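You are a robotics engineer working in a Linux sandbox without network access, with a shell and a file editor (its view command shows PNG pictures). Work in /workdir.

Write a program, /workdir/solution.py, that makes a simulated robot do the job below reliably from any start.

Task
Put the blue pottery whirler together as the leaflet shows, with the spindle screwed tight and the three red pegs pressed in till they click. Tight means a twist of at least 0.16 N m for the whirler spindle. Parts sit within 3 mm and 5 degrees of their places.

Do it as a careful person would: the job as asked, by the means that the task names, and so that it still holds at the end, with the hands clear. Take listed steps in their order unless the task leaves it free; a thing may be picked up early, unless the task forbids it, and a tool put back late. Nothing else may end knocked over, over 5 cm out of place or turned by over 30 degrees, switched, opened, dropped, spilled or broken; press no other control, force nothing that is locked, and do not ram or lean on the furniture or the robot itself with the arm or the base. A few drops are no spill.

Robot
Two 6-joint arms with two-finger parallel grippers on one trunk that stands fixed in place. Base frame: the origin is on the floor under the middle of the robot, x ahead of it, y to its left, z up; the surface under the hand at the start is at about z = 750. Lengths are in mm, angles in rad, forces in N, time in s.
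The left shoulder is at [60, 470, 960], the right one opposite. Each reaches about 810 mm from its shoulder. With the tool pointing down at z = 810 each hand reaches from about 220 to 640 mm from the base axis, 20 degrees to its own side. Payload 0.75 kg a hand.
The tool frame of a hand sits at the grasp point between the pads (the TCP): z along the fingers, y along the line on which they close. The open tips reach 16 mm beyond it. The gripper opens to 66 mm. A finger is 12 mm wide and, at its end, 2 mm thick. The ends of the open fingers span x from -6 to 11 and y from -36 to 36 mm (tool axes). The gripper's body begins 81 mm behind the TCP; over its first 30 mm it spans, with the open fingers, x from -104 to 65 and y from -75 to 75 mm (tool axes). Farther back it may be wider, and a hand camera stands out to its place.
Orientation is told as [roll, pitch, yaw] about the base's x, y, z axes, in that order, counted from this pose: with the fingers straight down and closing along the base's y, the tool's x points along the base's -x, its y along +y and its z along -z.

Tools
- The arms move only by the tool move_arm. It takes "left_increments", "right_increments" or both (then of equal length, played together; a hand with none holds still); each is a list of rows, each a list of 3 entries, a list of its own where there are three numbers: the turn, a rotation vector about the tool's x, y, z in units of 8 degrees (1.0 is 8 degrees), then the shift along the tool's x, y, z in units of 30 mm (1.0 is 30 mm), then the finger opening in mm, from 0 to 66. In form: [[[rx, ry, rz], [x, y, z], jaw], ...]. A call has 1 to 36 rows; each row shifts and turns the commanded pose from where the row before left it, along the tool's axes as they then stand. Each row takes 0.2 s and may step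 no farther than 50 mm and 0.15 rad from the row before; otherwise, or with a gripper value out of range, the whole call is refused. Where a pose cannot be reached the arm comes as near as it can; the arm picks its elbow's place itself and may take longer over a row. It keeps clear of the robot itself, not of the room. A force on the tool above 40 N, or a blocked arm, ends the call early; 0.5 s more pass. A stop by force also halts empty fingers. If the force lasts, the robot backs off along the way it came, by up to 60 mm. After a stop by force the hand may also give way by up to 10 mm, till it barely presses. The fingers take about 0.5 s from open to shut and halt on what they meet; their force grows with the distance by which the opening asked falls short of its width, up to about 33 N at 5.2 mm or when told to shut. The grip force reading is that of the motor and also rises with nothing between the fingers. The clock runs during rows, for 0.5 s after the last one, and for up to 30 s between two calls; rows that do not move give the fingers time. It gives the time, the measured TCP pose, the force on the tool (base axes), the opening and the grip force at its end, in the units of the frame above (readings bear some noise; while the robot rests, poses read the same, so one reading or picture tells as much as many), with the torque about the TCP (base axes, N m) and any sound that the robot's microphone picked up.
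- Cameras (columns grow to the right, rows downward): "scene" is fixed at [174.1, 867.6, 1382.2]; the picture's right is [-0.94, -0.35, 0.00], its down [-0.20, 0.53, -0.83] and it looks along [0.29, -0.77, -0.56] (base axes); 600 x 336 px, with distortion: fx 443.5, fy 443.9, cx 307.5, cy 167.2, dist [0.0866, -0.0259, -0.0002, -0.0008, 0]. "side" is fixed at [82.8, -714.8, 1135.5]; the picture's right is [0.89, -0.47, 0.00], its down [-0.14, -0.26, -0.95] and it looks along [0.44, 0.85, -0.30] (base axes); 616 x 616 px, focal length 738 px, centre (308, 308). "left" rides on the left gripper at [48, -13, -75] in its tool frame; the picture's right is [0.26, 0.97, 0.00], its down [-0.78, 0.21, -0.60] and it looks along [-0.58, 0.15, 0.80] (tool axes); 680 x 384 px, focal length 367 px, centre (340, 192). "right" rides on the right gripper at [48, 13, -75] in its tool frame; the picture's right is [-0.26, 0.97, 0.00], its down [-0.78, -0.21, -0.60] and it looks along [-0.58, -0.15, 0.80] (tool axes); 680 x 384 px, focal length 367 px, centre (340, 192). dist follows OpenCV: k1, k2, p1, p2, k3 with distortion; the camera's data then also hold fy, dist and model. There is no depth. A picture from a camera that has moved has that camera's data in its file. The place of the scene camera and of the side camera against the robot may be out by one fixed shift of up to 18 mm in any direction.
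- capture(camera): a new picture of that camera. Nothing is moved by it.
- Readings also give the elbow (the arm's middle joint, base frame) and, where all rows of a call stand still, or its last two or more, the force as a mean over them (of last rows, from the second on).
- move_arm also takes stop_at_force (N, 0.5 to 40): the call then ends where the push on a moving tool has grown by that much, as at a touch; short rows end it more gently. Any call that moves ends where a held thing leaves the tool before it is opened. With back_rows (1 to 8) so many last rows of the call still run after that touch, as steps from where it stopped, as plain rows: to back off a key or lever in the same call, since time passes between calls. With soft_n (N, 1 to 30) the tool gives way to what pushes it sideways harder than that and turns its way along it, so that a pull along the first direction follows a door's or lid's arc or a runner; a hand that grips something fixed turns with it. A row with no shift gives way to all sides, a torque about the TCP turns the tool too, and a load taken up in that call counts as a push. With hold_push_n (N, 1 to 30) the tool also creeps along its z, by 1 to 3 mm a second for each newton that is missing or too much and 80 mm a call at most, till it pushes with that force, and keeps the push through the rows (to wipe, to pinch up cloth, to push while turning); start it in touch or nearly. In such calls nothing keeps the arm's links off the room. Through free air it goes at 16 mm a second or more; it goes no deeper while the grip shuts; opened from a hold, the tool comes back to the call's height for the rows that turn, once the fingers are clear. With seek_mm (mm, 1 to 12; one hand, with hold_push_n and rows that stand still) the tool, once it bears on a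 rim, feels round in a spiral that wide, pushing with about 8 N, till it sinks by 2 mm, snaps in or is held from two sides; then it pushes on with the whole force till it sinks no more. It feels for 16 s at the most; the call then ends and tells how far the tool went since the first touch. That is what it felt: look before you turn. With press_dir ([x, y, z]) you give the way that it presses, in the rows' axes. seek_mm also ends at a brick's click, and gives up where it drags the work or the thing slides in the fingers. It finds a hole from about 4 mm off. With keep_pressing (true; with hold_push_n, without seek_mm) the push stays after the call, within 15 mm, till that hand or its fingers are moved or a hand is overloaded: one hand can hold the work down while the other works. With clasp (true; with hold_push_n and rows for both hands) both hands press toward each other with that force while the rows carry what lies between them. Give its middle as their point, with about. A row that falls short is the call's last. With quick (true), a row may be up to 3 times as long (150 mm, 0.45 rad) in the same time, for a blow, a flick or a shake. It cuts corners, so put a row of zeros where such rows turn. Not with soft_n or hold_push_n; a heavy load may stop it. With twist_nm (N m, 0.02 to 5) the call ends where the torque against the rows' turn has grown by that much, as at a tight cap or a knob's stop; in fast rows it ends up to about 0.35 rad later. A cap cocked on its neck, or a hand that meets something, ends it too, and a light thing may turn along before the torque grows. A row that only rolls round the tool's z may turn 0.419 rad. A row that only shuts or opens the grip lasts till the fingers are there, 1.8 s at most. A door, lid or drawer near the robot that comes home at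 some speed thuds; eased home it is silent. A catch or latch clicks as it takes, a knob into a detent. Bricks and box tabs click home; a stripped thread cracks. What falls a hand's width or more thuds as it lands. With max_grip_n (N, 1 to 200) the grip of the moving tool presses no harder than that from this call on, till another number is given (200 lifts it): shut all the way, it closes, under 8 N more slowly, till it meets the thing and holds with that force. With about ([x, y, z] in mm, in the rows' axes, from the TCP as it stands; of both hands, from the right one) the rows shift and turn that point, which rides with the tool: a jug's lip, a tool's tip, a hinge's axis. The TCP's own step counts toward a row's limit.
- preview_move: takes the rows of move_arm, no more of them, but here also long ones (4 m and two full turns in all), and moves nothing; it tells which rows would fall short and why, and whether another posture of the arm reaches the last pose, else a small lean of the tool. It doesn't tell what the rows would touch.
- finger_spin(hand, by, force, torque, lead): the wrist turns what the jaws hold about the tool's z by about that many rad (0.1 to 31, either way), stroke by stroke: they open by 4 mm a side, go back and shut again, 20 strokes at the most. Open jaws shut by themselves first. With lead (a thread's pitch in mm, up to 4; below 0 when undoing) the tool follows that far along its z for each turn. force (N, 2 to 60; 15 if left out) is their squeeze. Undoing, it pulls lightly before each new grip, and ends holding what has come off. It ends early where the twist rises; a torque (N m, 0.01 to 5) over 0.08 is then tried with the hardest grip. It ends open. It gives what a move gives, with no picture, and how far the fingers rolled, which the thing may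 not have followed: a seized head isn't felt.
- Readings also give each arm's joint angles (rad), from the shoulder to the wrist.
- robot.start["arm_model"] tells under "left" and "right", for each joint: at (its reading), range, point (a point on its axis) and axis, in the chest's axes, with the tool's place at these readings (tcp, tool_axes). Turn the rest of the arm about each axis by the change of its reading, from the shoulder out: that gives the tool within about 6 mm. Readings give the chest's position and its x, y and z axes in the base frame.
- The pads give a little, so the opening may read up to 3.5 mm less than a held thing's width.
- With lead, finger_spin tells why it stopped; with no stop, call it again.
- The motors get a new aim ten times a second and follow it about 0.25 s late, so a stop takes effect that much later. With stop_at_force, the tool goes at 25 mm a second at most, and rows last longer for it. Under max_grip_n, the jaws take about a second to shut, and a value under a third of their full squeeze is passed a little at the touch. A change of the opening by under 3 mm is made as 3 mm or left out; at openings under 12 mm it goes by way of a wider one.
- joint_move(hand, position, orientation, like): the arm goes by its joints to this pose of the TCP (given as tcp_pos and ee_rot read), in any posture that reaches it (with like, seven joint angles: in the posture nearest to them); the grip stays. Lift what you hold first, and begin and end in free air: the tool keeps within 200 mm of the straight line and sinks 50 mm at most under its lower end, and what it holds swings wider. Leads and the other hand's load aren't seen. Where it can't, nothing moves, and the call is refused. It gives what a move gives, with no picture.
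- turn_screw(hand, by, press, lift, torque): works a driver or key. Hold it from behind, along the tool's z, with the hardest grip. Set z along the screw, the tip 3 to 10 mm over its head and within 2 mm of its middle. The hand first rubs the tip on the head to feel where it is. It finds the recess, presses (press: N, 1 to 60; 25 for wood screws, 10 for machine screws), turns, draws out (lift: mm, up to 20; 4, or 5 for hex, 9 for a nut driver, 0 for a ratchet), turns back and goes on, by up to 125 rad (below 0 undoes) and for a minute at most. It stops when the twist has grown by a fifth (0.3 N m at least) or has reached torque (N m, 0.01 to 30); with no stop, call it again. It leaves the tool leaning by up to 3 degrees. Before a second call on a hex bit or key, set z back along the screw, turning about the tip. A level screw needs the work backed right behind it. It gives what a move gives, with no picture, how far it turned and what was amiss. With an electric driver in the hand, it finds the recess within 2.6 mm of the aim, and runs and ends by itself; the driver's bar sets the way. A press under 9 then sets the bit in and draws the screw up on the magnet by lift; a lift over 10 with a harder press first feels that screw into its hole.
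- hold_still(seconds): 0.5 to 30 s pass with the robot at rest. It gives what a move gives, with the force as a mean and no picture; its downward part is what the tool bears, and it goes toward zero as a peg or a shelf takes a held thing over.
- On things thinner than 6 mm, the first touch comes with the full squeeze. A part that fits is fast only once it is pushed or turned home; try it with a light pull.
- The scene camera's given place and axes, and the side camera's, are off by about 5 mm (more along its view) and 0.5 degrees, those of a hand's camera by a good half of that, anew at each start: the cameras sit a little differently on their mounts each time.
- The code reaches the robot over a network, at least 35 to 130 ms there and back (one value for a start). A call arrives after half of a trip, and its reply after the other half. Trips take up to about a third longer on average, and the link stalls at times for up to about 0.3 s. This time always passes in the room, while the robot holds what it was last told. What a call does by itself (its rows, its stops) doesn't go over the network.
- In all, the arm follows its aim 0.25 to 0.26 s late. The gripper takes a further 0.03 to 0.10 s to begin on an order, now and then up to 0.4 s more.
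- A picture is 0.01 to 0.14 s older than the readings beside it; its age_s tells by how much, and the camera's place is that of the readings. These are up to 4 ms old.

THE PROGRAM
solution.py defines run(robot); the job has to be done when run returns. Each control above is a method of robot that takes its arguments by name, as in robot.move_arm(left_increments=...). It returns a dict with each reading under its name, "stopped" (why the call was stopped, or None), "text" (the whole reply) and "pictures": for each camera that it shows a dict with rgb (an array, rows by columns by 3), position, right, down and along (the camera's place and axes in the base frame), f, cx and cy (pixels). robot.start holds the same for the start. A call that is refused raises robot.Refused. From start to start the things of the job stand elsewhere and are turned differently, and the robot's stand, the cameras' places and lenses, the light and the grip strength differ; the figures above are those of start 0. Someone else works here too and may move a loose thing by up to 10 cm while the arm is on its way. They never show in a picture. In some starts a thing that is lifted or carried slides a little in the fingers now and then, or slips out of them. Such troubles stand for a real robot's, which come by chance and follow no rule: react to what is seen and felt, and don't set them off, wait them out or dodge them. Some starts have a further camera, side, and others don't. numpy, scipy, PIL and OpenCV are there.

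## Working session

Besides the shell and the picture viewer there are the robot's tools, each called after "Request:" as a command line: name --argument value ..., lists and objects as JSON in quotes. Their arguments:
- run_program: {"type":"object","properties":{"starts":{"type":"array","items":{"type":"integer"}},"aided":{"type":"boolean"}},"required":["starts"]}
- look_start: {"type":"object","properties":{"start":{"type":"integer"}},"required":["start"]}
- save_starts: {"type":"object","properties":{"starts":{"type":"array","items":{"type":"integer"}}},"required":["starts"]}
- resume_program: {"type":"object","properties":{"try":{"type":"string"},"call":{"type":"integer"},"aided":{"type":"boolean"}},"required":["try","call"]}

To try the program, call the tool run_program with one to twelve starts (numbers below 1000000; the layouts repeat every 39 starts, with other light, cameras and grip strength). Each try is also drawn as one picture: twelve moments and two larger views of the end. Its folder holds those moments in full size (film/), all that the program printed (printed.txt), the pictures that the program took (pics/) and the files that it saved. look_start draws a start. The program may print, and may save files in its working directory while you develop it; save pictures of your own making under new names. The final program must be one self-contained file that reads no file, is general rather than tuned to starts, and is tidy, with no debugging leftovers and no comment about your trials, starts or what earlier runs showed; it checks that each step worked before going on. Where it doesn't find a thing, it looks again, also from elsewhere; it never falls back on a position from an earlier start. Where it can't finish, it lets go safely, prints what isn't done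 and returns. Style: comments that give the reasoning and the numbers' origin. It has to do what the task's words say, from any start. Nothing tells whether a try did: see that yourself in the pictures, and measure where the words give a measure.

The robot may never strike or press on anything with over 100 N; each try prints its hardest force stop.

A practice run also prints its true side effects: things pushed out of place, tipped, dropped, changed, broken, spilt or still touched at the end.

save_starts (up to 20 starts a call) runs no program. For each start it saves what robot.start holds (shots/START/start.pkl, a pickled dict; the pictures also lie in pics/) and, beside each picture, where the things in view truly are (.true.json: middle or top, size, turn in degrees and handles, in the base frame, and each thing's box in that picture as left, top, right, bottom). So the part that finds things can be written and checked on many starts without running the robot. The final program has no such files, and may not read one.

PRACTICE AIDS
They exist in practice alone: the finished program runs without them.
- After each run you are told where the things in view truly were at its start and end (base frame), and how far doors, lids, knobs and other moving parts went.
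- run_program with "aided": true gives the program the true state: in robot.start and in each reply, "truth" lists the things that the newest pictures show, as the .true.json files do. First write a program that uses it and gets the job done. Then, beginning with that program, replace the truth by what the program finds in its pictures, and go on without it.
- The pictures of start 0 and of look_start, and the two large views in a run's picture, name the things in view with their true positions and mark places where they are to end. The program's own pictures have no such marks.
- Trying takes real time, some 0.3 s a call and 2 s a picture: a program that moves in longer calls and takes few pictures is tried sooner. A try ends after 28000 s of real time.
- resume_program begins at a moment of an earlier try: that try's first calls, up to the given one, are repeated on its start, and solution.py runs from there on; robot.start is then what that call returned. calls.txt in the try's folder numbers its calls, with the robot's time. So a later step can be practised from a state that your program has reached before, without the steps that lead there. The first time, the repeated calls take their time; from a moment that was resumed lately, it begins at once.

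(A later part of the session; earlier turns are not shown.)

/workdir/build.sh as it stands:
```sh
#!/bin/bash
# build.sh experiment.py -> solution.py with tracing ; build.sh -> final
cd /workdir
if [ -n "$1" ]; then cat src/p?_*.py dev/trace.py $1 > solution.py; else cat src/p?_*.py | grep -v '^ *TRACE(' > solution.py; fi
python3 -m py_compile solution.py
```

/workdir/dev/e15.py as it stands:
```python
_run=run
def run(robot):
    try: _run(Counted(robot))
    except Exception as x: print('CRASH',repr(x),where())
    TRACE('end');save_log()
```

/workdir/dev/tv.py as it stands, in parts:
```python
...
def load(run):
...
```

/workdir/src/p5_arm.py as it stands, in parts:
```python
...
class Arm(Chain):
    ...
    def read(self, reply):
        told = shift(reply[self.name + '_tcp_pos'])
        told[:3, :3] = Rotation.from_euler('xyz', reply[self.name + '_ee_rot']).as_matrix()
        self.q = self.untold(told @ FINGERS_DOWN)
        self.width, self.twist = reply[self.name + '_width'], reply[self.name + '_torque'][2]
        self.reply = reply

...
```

View /tmp/a.png

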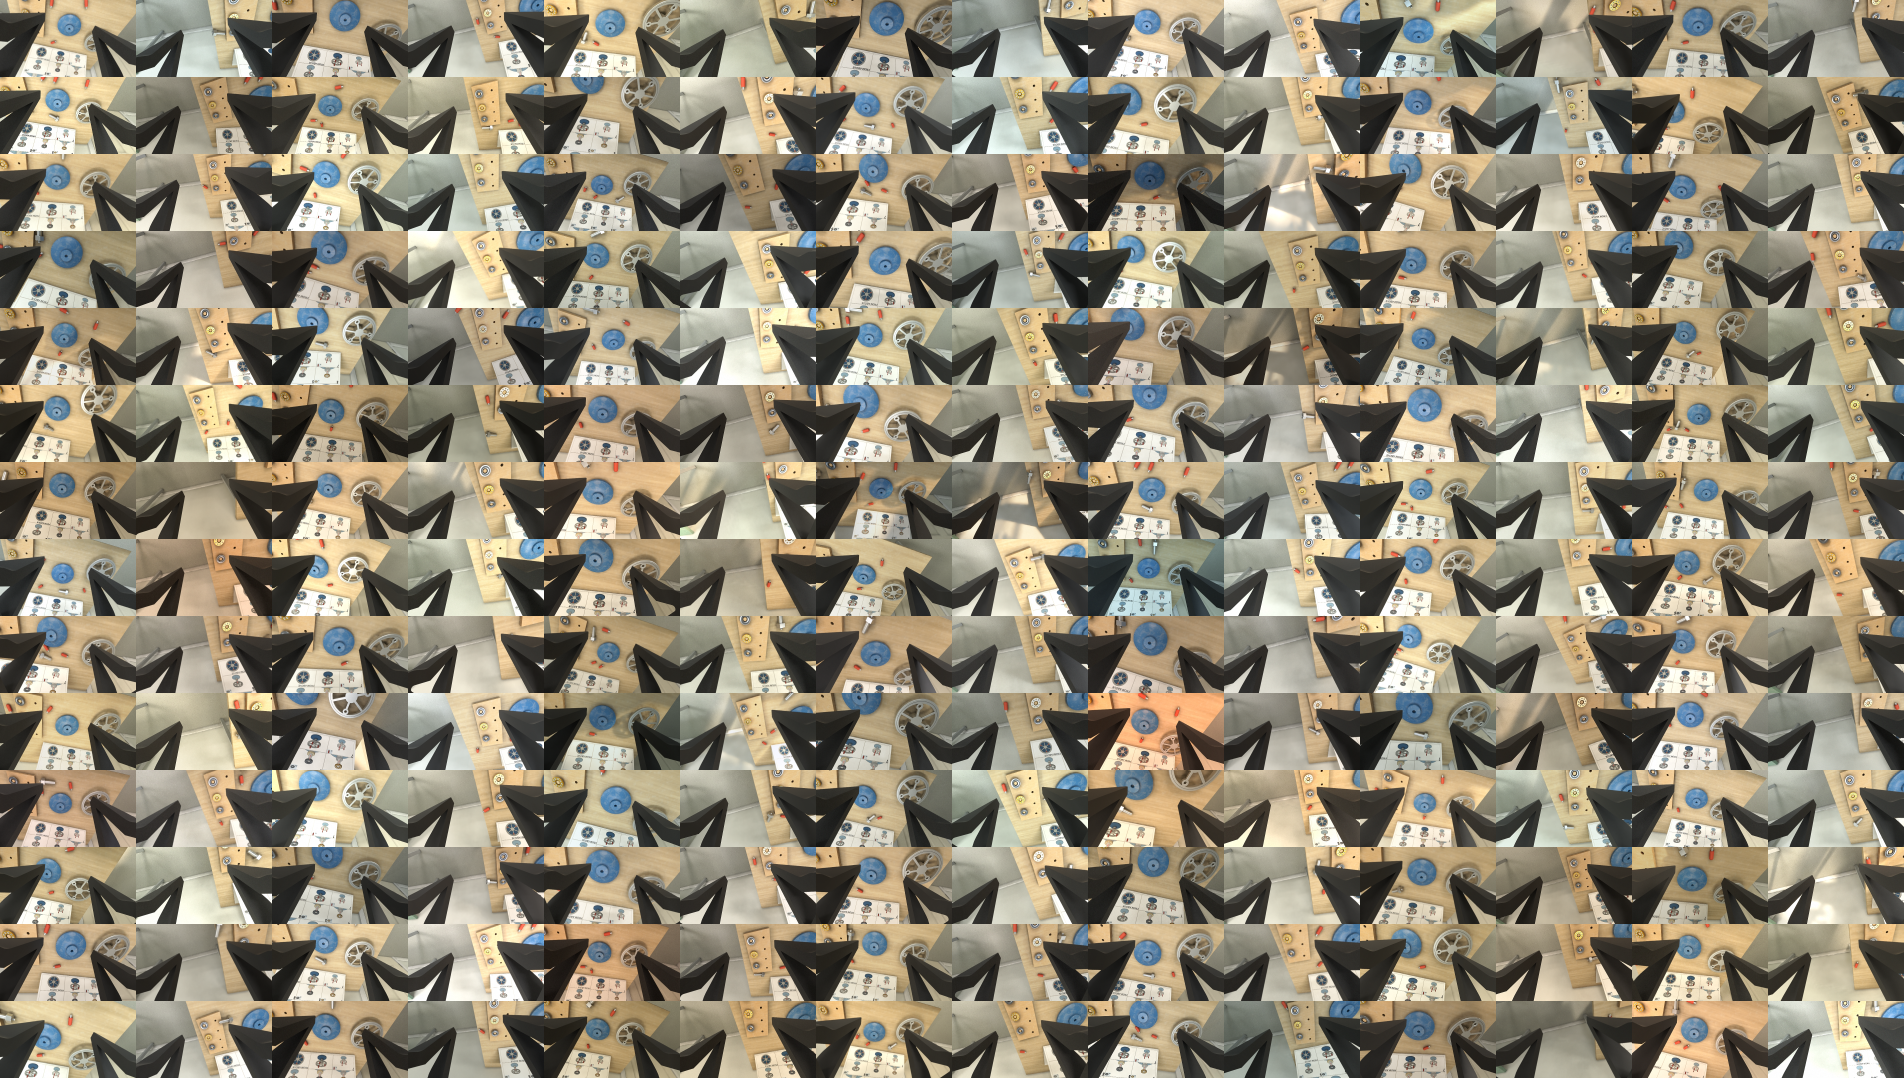

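```bash
cd /workdir && ./build.sh dev/e15.py
```

```text
(no output)
```

Request:
run_program --starts '[353,367,318,345]'

```text
start 353: the program ran to its end; ended at 988 s after 360 calls; force stops 0; side effects: bw head is still touched; picture: runs/058_start353/film.png
truly, at the start (base frame, mm): bearing washer middle [360.0, -115.0, 779.0], turned 90.0 degrees; ball ring middle [435.0, -115.0, 780.0], turned 90.0 degrees; bearing washer middle [510.0, -115.0, 779.0], turned 90.0 degrees; spoked whirler head middle [451.0, 317.0, 770.0], turned -125.0 degrees; whirler spindle middle [326.0, 122.0, 763.0], turned 99.0 degrees; centring peg middle [501.0, -187.0, 758.0], turned -138.0 degrees; centring peg middle [567.0, 13.0, 758.0], turned -150.0 degrees; centring peg middle [317.0, 45.0, 758.0], turned -164.0 degrees; whirler parts board middle [450.0, -85.0, 765.0], turned -90.0 degrees; cast whirler foot middle [460.0, 115.0, 771.0], turned -90.0 degrees
truly, at the end (base frame, mm): bearing washer middle [460.0, 116.0, 811.0], turned 141.0 degrees; ball ring middle [461.0, 116.0, 819.0], turned -166.0 degrees; bearing washer middle [460.0, 116.0, 826.0], turned 165.0 degrees; spoked whirler head middle [218.0, 99.0, 764.0], turned -72.0 degrees; whirler spindle middle [460.0, 116.0, 821.0], turned 54.0 degrees; centring peg middle [275.0, -165.0, 758.0], turned 60.0 degrees; centring peg middle [332.0, -180.0, 758.0], turned 30.0 degrees; centring peg middle [345.0, 125.0, 758.0], turned -30.0 degrees
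truly, parts that move: door lever turns from 0 (shut) to 40 (open) degrees: -0 at the start, -0 to -0 on the way, -0 at the end
Done: spindle screwed tight
Done: first washer
Done: ball ring
Done: second washer
Trouble: stopped in row 16 (left hand): the held thing left the tool; the commanded pose is now the measured one
Giving up: the head is nowhere to be seen. Not done: head, first peg, second peg, third peg.

start 367: the program ran to its end; ended at 810 s after 399 calls; force stops 0; side effects: none; picture: runs/058_start367/film.png
truly, at the start (base frame, mm): bearing washer middle [336.0, -141.0, 779.0], turned 98.0 degrees; ball ring middle [410.0, -131.0, 780.0], turned 98.0 degrees; bearing washer middle [484.0, -121.0, 779.0], turned 98.0 degrees; spoked whirler head middle [543.0, 302.0, 770.0], turned 0.0 degrees; whirler spindle middle [560.0, -149.0, 763.0], turned -37.0 degrees; centring peg middle [342.0, 86.0, 758.0], turned 77.0 degrees; centring peg middle [577.0, 117.0, 758.0], turned 168.0 degrees; centring peg middle [363.0, 247.0, 758.0], turned -175.0 degrees; cast whirler foot middle [460.0, 115.0, 771.0], turned -90.0 degrees; whirler parts board middle [421.0, -99.0, 765.0], turned -82.0 degrees
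truly, at the end (base frame, mm): bearing washer middle [456.0, 112.0, 826.0], turned 29.0 degrees; ball ring middle [457.0, 112.0, 819.0], turned 26.0 degrees; bearing washer middle [456.0, 111.0, 811.0], turned 52.0 degrees; spoked whirler head middle [456.0, 111.0, 850.0], turned 51.0 degrees; whirler spindle middle [456.0, 112.0, 821.0], turned 85.0 degrees; centring peg middle [413.0, 147.0, 880.0], turned 33.0 degrees; centring peg middle [447.0, 57.0, 880.0], turned 67.0 degrees; centring peg middle [507.0, 131.0, 880.0], turned -143.0 degrees
Done: spindle screwed tight
Done: first washer
Done: ball ring
Done: second washer
Trouble: stopped in row 16 (left hand): the held thing left the tool; the commanded pose is now the measured one
Done: head
Done: first peg
Done: second peg
Done: third peg

start 318: the program ran to its end; ended at 907 s after 428 calls; force stops 0; side effects: none; picture: runs/058_start318/film.png
truly, at the start (base frame, mm): bearing washer middle [313.0, -128.0, 779.0], turned 89.0 degrees; ball ring middle [388.0, -129.0, 780.0], turned 89.0 degrees; bearing washer middle [463.0, -130.0, 779.0], turned 89.0 degrees; spoked whirler head middle [431.0, 266.0, 770.0], turned 83.0 degrees; whirler spindle middle [423.0, -209.0, 763.0], turned -20.0 degrees; centring peg middle [574.0, 130.0, 758.0], turned 135.0 degrees; centring peg middle [572.0, -191.0, 758.0], turned -176.0 degrees; centring peg middle [297.0, 80.0, 758.0], turned 46.0 degrees; cast whirler foot middle [460.0, 65.0, 771.0], turned -90.0 degrees; whirler parts board middle [403.0, -99.0, 765.0], turned -91.0 degrees; leaflet middle [743.0, 67.0, 883.0], turned -81.0 degrees
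truly, at the end (base frame, mm): bearing washer middle [424.0, 84.0, 826.0], turned 113.0 degrees; ball ring middle [424.0, 83.0, 819.0], turned -143.0 degrees; bearing washer middle [424.0, 84.0, 811.0], turned -161.0 degrees; spoked whirler head middle [424.0, 84.0, 850.0], turned 77.0 degrees; whirler spindle middle [424.0, 84.0, 821.0], turned 58.0 degrees; centring peg middle [462.0, 124.0, 880.0], turned -113.0 degrees; centring peg middle [370.0, 96.0, 880.0], turned -109.0 degrees; centring peg middle [439.0, 30.0, 880.0], turned -176.0 degrees
Done: spindle screwed tight
Done: first washer
Done: ball ring
Done: second washer
Done: head
Done: first peg
Done: second peg
Done: third peg

start 345: the program ran to its end; ended at 760 s after 372 calls; force stops 0; side effects: none; picture: runs/058_start345/film.png
truly, at the start (base frame, mm): bearing washer middle [360.0, -115.0, 779.0], turned 90.0 degrees; ball ring middle [435.0, -115.0, 780.0], turned 90.0 degrees; bearing washer middle [510.0, -115.0, 779.0], turned 90.0 degrees; spoked whirler head middle [446.0, 295.0, 770.0], turned 90.0 degrees; whirler spindle middle [430.0, -201.0, 763.0], turned 69.0 degrees; centring peg middle [586.0, 63.0, 758.0], turned -68.0 degrees; centring peg middle [401.0, 9.0, 758.0], turned -20.0 degrees; centring peg middle [328.0, 163.0, 758.0], turned 12.0 degrees; cast whirler foot middle [460.0, 115.0, 771.0], turned -90.0 degrees; whirler parts board middle [450.0, -85.0, 765.0], turned -90.0 degrees
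truly, at the end (base frame, mm): bearing washer middle [459.0, 116.0, 826.0], turned 114.0 degrees; ball ring middle [459.0, 116.0, 819.0], turned -159.0 degrees; bearing washer middle [459.0, 117.0, 811.0], turned 38.0 degrees; spoked whirler head middle [459.0, 117.0, 850.0], turned 74.0 degrees; whirler spindle middle [459.0, 116.0, 821.0], turned 72.0 degrees; centring peg middle [499.0, 155.0, 880.0], turned 4.0 degrees; centring peg middle [405.0, 132.0, 880.0], turned -117.0 degrees; centring peg middle [471.0, 63.0, 880.0], turned -154.0 degrees
truly, parts that move: door lever turns from 0 (shut) to 40 (open) degrees: -0 at the start, -0 to -0 on the way, -0 at the end
Done: spindle screwed tight
Done: first washer
Done: ball ring
Done: second washer
Trouble: the peg is not between the fingers
Done: head
Done: first peg
Done: second peg
Done: third peg
```

View /workdir/runs/058_start353/film.png

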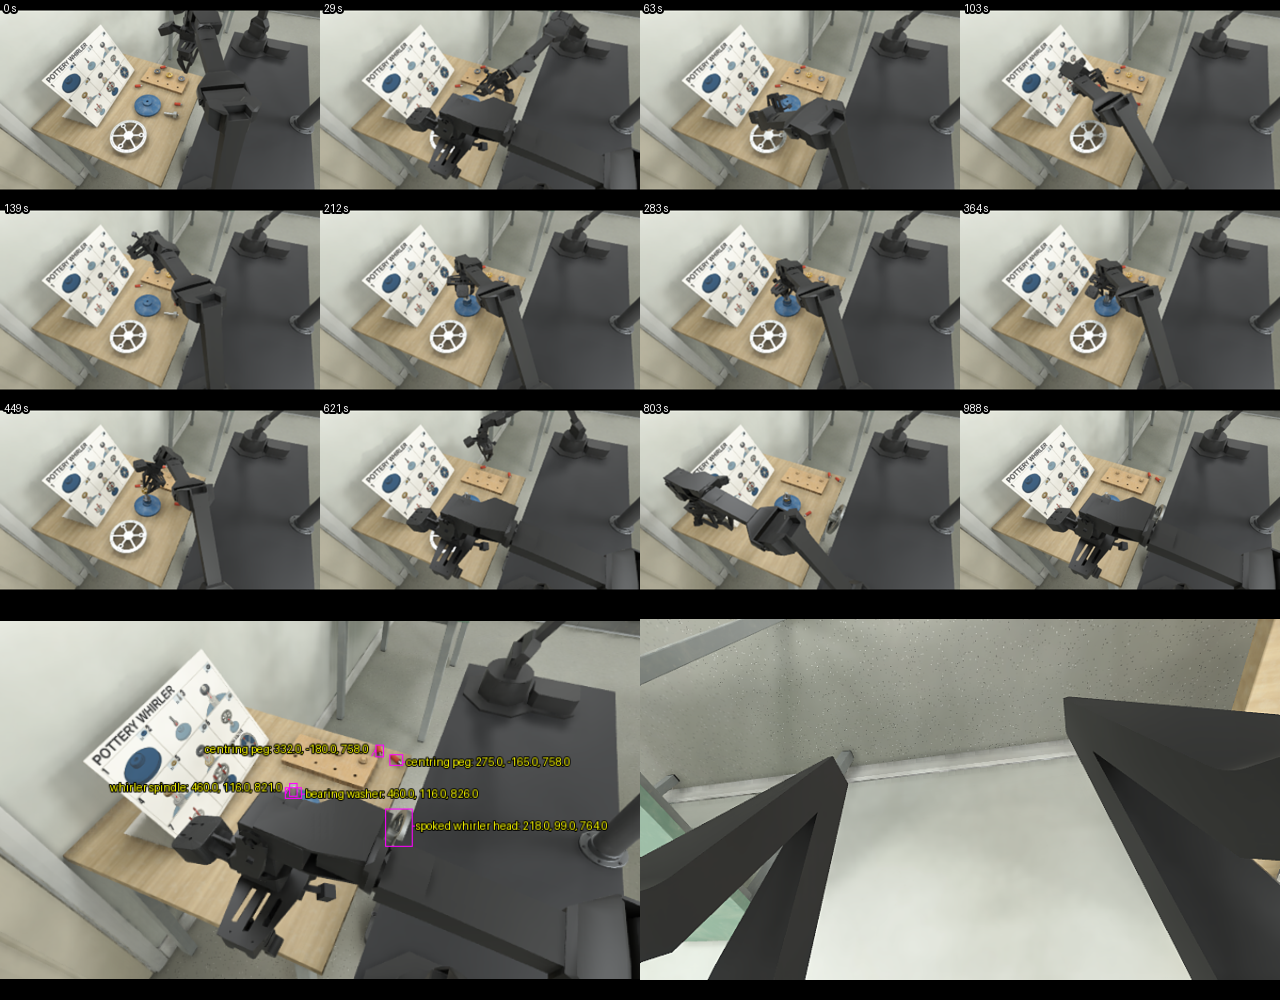

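```bash
cd /workdir; for s in 353 367; do grep -n -A30 "plan <head" runs/058_start$s/trace.txt | head -36 | cut -c1-230; echo; done; tail -12 runs/058_start353/trace.txt | cut -c1-200
```

```text
191:#288 t641 c121 plan <head [444.04 315.36 750.  ] z[0. 0. 1.]> 0.01 left H(w42 jaw62 h40 tilt0 c0.0) P[0. 0. 0.]z[0. 0. 1.] None
192-#291 t652 c122 before <head [444.04 315.36 750.  ] z[0. 0. 1.]> [head [444.1  315.31 749.04] z[-0.01 -0.    1.  ] m0.78 v0.57 t0.95]
193-#296 t657 c122 at [-0.31 -0.   -0.49] [ 4.4 -2.4  0.1]
194-#297 t659 c122 gripped 41.20 [ 0.02 -0.12 -0.2 ] [ 4.9 -1.7  1. ]
195-#298 t660 c122 lifted 41.20 [-0.1  0.3 -9.7] [-3.37 20.62  8.87 -0.08  1.15 -4.9 ]
196-#299 t664 c122 TEXT ['heard: thud', 'stopped in row 16 (left hand): the held thing left the tool; the commanded pose is now the measured one'] ['heard']
197-#299 t664 c122 trouble stopped in row 16 (left hand): the held thing left the tool; the commanded pose is now the measured one attempt:2377 slip_on:2032 insert:1933 look_at_whirler:1870 go_to_best:1112 travel:1088 go:990
198-#313 t688 c126 fallen [head [220.44 138.76 745.48] z[-0.72 -0.24  0.65] m0.23 v0.97 t0.83] -47.21
199-#313 t688 c127 fallen [head [216.24 141.31 758.58] z[-0.74 -0.    0.67] m0.19 v0.96 t0.81] -33.98
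200-#313 t688 c128 fallen [head [201.72 121.51 746.55] z[-0.36  0.64  0.68] m0.17 v0.88 t0.76] -54.48
201-#313 t688 c130 fallen [head [218.46 136.81 758.25] z[-0.59  0.33  0.74] m0.18 v0.97 t0.77] -36.86
202-#313 t688 c131 fallen [head [226.83 113.75 752.16] z[-0.75  0.13  0.65] m0.23 v0.99 t0.79] -41.49
203-#313 t688 c132 fallen [head [220.67  92.89 763.62] z[-0.74  0.01  0.67] m0.23 v0.99 t0.79] -32.53
204-#313 t688 c134 fallen [head [209.53  -0.91 754.23] z[-0.76  0.14  0.64] m0.22 v0.93 t0.90] -40.21
205-#313 t688 c135 fallen [head [178.33 111.75 750.37] z[0.79 0.01 0.61] m0.27 v0.97 t0.79] -43.36
206-#313 t688 c137 fallen [head [197.76 -13.07 758.03] z[-0.25  0.4   0.88] m0.14 v0.86 t0.79] -56.46
207-#313 t688 c138 fallen [head [178.19  74.73 751.34] z[0.78 0.02 0.62] m0.28 v0.98 t0.75] -41.46
208-#313 t688 c140 fallen [head [195.05 -22.53 881.28] z[0.54 0.21 0.81] m0.12 v0.87 t0.68] 28.83
209-#313 t688 c142 fallen [head [176.52  69.14 755.58] z[0.79 0.03 0.61] m0.31 v0.98 t0.73] -40.51
210-#313 t688 c144 fallen [head [209.12 -32.93 885.1 ] z[ 0.31 -0.02  0.95] m0.15 v0.80 t0.61] 37.50
211-#313 t688 c145 fallen [head [209.11 173.2  806.31] z[-0.74 -0.13  0.66] m0.15 v0.92 t0.77] -44.27
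212-#313 t688 c147 fallen [head [222.97 -16.91 882.75] z[-0.68  0.24  0.69] m0.12 v0.81 t0.69] -11.70
213-#313 t688 c149 fallen [head [197.5   -8.35 890.27] z[0.25 0.68 0.68] m0.11 v0.76 t0.71] 14.85
214-#318 t726 c152 fallen [head [219.97 142.97 744.94] z[-0.71 -0.26  0.65] m0.26 v0.98 t0.88] -46.94
215-#318 t726 c154 fallen [head [215.04 136.02 756.21] z[-0.61  0.2   0.77] m0.18 v0.96 t0.78] -37.14
216-#318 t726 c155 fallen [head [207.82  68.4  770.17] z[-0.73 -0.01  0.69] m0.20 v0.98 t0.80] -45.77
217-#318 t726 c157 fallen [head [218.76  67.42 755.91] z[-0.72 -0.13  0.68] m0.21 v1.00 t0.77] -34.26
218-#318 t726 c158 fallen [head [216.91 144.66 758.98] z[-0.73 -0.13  0.67] m0.21 v0.97 t0.83] -33.33
219-#318 t726 c160 fallen [head [218.46 136.81 758.25] z[-0.59  0.33  0.74] m0.18 v0.97 t0.77] -36.86
220-#318 t726 c161 fallen [head [209.96  -4.54 753.03] z[-0.76  0.13  0.64] m0.17 v0.97 t0.88] -40.92
221-#318 t726 c162 fallen [head [177.77 101.89 753.04] z[0.8  0.02 0.6 ] m0.31 v0.98 t0.73] -41.66

190:#281 t598 c95 plan <head [549.34 301.1  750.  ] z[0. 0. 1.]> 0.01 left H(w42 jaw62 h40 tilt-4 c0.0) P[0. 0. 0.]z[0. 0. 1.] None
191-#283 t611 c95 before <head [549.34 301.1  750.  ] z[0. 0. 1.]> [head [545.94 301.97 749.2 ] z[-0.01  0.    1.  ] m0.80 v0.59 t0.94]
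192-#286 t615 c95 at [ 0.47 -0.42  0.82] [-9.6  5.2  1.5]
193-#287 t616 c95 gripped 41.20 [-0.32 -0.1   1.47] [-11.    4.3   1.3]
194-#288 t618 c95 lifted 41.20 [ 1.4  0.2 -9.7] [-1.06 25.43 10.26 -1.93 -0.24 -3.62]
195-#290 t622 c96 whirler <foot [460.37 110.55 749.98] z[0. 0. 1.]> [foot [460.1  110.6  749.91] z[0. 0. 1.] m0.91 v0.12 t0.90]
196-#290 t622 c97 load <head [ 0.24 -0.   46.96] z[ 0.07  0.   -1.  ]> P[ 1.8  -0.17 49.97]z[ 0.05  0.   -1.  ] [head [331.88  58.38 826.55] z[0.33 0.02 0.94] m0.74 v0.32 t0.95]
197-#291 t628 c97 TEXT ['stopped in row 16 (left hand): the held thing left the tool; the commanded pose is now the measured one'] []
198-#291 t628 c97 trouble stopped in row 16 (left hand): the held thing left the tool; the commanded pose is now the measured one attempt:2377 slip_on:2032 insert:1938 travel:1088 go:990
199-#298 t636 c97 on shaft 80.00 [head [459.86 110.2  829.14] z[-0.01 -0.    1.  ] m0.84 v0.93 t0.93]
200-#298 t636 c97 step <<run_path>.Job object at 0x7f54d7bae660>
201-#298 t636 c102 plan <peg [345.86  84.33 758.  ] z[-0.22 -0.98  0.  ]> 2.68 left H(w16 jaw30 h11 tilt60 c0.1) P[0. 0. 0.]z[0. 0. 1.] None
202-#300 t646 c102 before <peg [345.86  84.33 758.  ] z[-0.22 -0.98  0.  ]> [peg [345.88  84.63 756.54] z[-0.22 -0.98  0.  ] m0.86 v1.00 t0.96]
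203-#305 t651 c102 at [ 0.45  0.04 -0.94] [ 2.9 -5.8  0.6]
204-#306 t653 c102 gripped 14.30 [ 0.83 -0.84  0.16] [ 3.3 -5.3 -0.6]
205-#307 t654 c102 lifted 14.30 [-1.  -0.8 -4.1] [ 0.81 21.76  8.72  0.35 -1.11  0.07]
206-#309 t662 c104 whirler <head [460.1  110.6  829.91] z[0. 0. 1.]> [head [460.83 110.5  828.69] z[-0.  0.  1.] m0.87 v0.86 t0.98]
207-#309 t662 c104 load <peg [11.61 -0.   17.91] z[-0.87  0.   -0.5 ]> P[12.6  -0.03 16.31]z[-0.87  0.   -0.49] [peg [ 443.26  241.91 1000.86] z[-0.3  -0.49  0.82] m0.79 v0.81 t0.95]
208-#311 t667 c105 hover [ 0.74  0.7  -0.25]
209-#312 t667 c105 load <peg [12.6  -0.03 16.31] z[-0.87  0.   -0.49]> P[12.67 -0.08 16.13]z[-0.87 -0.   -0.49] [peg [418.19 147.34 898.64] z[0. 0. 1.] m0.77 v0.81 t0.95]
210-#312 t667 c105 group [-0.2   0.6  -0.43 -0.12 -0.05 -0.08] 0.77 0.26
211-#314 t669 c105 hover [-0.48  0.2  -0.91]
212-#315 t671 c105 dip [-0.9   1.9  -1.23] [ 0. -0.] [-8.   2.8  3.3] 14.30
213-#316 t672 c105 dip [-0.04  0.65 -2.47] [ 0. -0.] [-3.1  1.5  3.9] 14.30
214-#317 t673 c105 dip [-0.76  0.86 -3.87] [ 0. -0.] [-7.4  3.5  3.8] 14.30
215-#318 t674 c105 dip [-0.98  0.78 -4.56] [ 0. -0.] [-8.9  4.   5.1] 14.30
216-#318 t674 c105 inserted 10.80 [-0.98  0.78 -4.56]
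217-#319 t676 c105 press 6 [-0.24  0.39  3.85  0.24  0.01 -0.46] [ 3.7 -3.1  2. ] 14.30 False
218-#320 t677 c105 press 9 [-0.21  0.48  2.84  0.09 -0.47 -0.4 ] [ 5.1 -3.4  7.8] 14.30 False
219-#321 t679 c105 TEXT ['heard: snap'] ['heard']
220-#321 t679 c105 press 12 [-0.23  0.36 -1.5   0.12  0.2  -0.19] [-3.   0.3 13.8] 14.30 True

#356 t951 c279 fallen [head [224.7  268.   824.43] z[-0.    0.52  0.85] m0.32 v0.60 t0.80] -15.06
#356 t951 c280 fallen [head [218.92 266.97 823.66] z[-0.02  0.53  0.84] m0.24 v0.57 t0.84] -21.73
#356 t951 c282 fallen [head [191.95 297.18 837.2 ] z[0.27 0.36 0.89] m0.19 v0.59 t0.89] -3.74
#356 t951 c283 fallen [head [ 249.9  -193.11  848.54] z[-0.72  0.13  0.68] m0.17 v0.67 t0.92] -1.55
#356 t951 c284 fallen [head [ 232.77 -196.59  868.25] z[-0.52  0.36  0.77] m0.21 v0.50 t0.91] -12.41
#356 t951 c285 fallen [head [212.28 247.71 836.71] z[-0.    0.52  0.85] m0.40 v0.64 t0.78] -14.94
#356 t951 c286 fallen [head [218.46 136.81 758.25] z[-0.59  0.33  0.74] m0.18 v0.97 t0.77] -36.86
#356 t951 c287 fallen [head [ 239.96 -192.88  884.52] z[ 0.54 -0.06  0.84] m0.18 v0.66 t0.91] 56.64
#356 t951 c288 fallen [head [200.71 265.82 846.95] z[0.27 0.39 0.88] m0.21 v0.69 t0.82] 2.33
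#356 t951 c289 fallen [head [199.74 264.34 860.02] z[0.06 0.42 0.9 ] m0.15 v0.55 t0.87] 4.42
#356 t951 c289 crash Lost('the head is nowhere to be seen') run:2424 assemble:2401 finish:2386 attempt:2376 recover:2367 find_again:2332 look_for:1432
#360 t988 c289 end
```

```bash
cd /workdir && cat > dev/slips.py <<'EOF'
import pickle,numpy as np,glob,re,sys
tot={};n_try=0
for d in sorted(glob.glob('runs/0*')):
    if d[5:8]<sys.argv[1] or '044'<=d[5:8]<='050': continue
    try: L=pickle.load(open(d+'/log.pkl','rb'));T=open(d+'/trace.txt').read().split('\n')
    except: continue
    n_try+=1;by={n:o for n,k,a,o in L};part=None;t0=None;ev=[]
    for l in T:
        m=re.match(r'#(\d+) t(\d+) c\d+ (\w+) ?(.*)',l)
        if not m: continue
        n,t,tag,rest=int(m[1]),int(m[2]),m[3],m[4]
        if tag=='before': part=rest[1:].split(' [')[0]
        if tag=='gripped': t0=t;n0=n;tot[part]=tot.get(part,0)+1
        if tag=='trouble' and ('left the tool' in rest or 'slipped' in rest):
            arm='left' if by[n0]['left_gripper_force']>by[n0]['right_gripper_force'] else 'right'
            while n not in by: n-=1
            print(d[5:],part,arm,'dt',t-t0,'from',np.round(by[n0][arm+'_tcp_pos']),'at',np.round(by[n][arm+'_tcp_pos']),re.sub(r':\d+','',rest.split('attempt:')[1])[5:70])
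print(n_try,tot)
EOF
python3 dev/slips.py 020
```

```text
020_start0 washer left dt 2 from [ 362. -108.  790.] at [ 361. -108.  832.] slip_on fetch take line
020_start0 peg right dt 50 from [307.   7. 770.] at [466.  60. 878.] press_in line
022_start48 spindle right dt 4 from [ 377. -110.  772.] at [380. -98. 875.] mount_spindle stand_spindle insert look_at_whirler go_to_best tra
022_start48 peg right dt 24 from [ 465. -255.  776.] at [348.  -4. 909.] press_in insert lower dip go
022_start71 head left dt 8 from [469. 236. 801.] at [514. 218. 993.] slip_on insert look_at_whirler find_whirler look_for explore go_t
022_start71 head left dt 4 from [545. 188. 801.] at [476. 157. 888.] slip_on insert look_at_whirler go_to_best travel go
032_start3 spindle right dt 3 from [330.  26. 771.] at [330.  27. 822.] mount_spindle stand_spindle fetch take line go
032_start3 washer right dt 4 from [ 299. -169.  791.] at [ 298. -117.  856.] slip_on insert look_at_whirler go_to_best travel go
034_start6 washer left dt 2 from [ 318. -120.  794.] at [ 316. -123.  841.] slip_on fetch take check_grip
036_start14 head left dt 2 from [422. 316. 799.] at [425. 316. 856.] slip_on fetch take line go
037_start19 head left dt 4 from [414. 305. 799.] at [452. 245. 858.] slip_on insert look_at_whirler go_to_best travel go
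038_start23 head left dt 2 from [353. 287. 799.] at [353. 288. 856.] slip_on fetch take line go
039_start24 spindle right dt 2 from [ 648. -193.  776.] at [ 648. -194.  822.] mount_spindle stand_spindle fetch take line go
039_start25 spindle left dt 2 from [323. 107. 772.] at [323. 106. 822.] mount_spindle stand_spindle fetch take line go
041_start32 head left dt 4 from [544. 212. 801.] at [475. 179. 855.] slip_on insert look_at_whirler go_to_best travel go
041_start32 peg left dt 4 from [336. 272. 762.] at [300. 323. 856.] press_in insert look_at_whirler go_to_best travel go
041_start35 spindle right dt 3 from [ 420. -105.  787.] at [415. -98. 831.] mount_spindle stand_spindle insert look_at_whirler go_to_best tra
042_start36 washer left dt 3 from [332.  -7. 791.] at [332.  -8. 847.] slip_on insert look_at_whirler go_to_best travel go
042_start38 spindle right dt 6 from [ 380. -204.  785.] at [401. -98. 866.] mount_spindle stand_spindle insert look_at_whirler go_to_best tra
043_start130 head left dt 2 from [436. 305. 797.] at [437. 306. 854.] slip_on fetch take line go
043_start130 head left dt 11 from [434. 305. 799.] at [447.  63. 932.] slip_on insert travel go
043_start138 ball ring right dt 2 from [ 439. -217.  787.] at [ 439. -216.  842.] slip_on fetch take check_grip
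052_start222 spindle right dt 2 from [519. -81. 778.] at [517. -82. 829.] mount_spindle stand_spindle fetch take line go
058_start353 head left dt 5 from [453. 316. 800.] at [275.  58. 902.] slip_on insert look_at_whirler go_to_best travel go
058_start367 head left dt 12 from [546. 304. 797.] at [457. 115. 929.] slip_on insert travel go
77 {'peg': 301, 'spindle': 100, 'washer': 139, 'ball ring': 72, 'head': 68, 'foot': 24}
```

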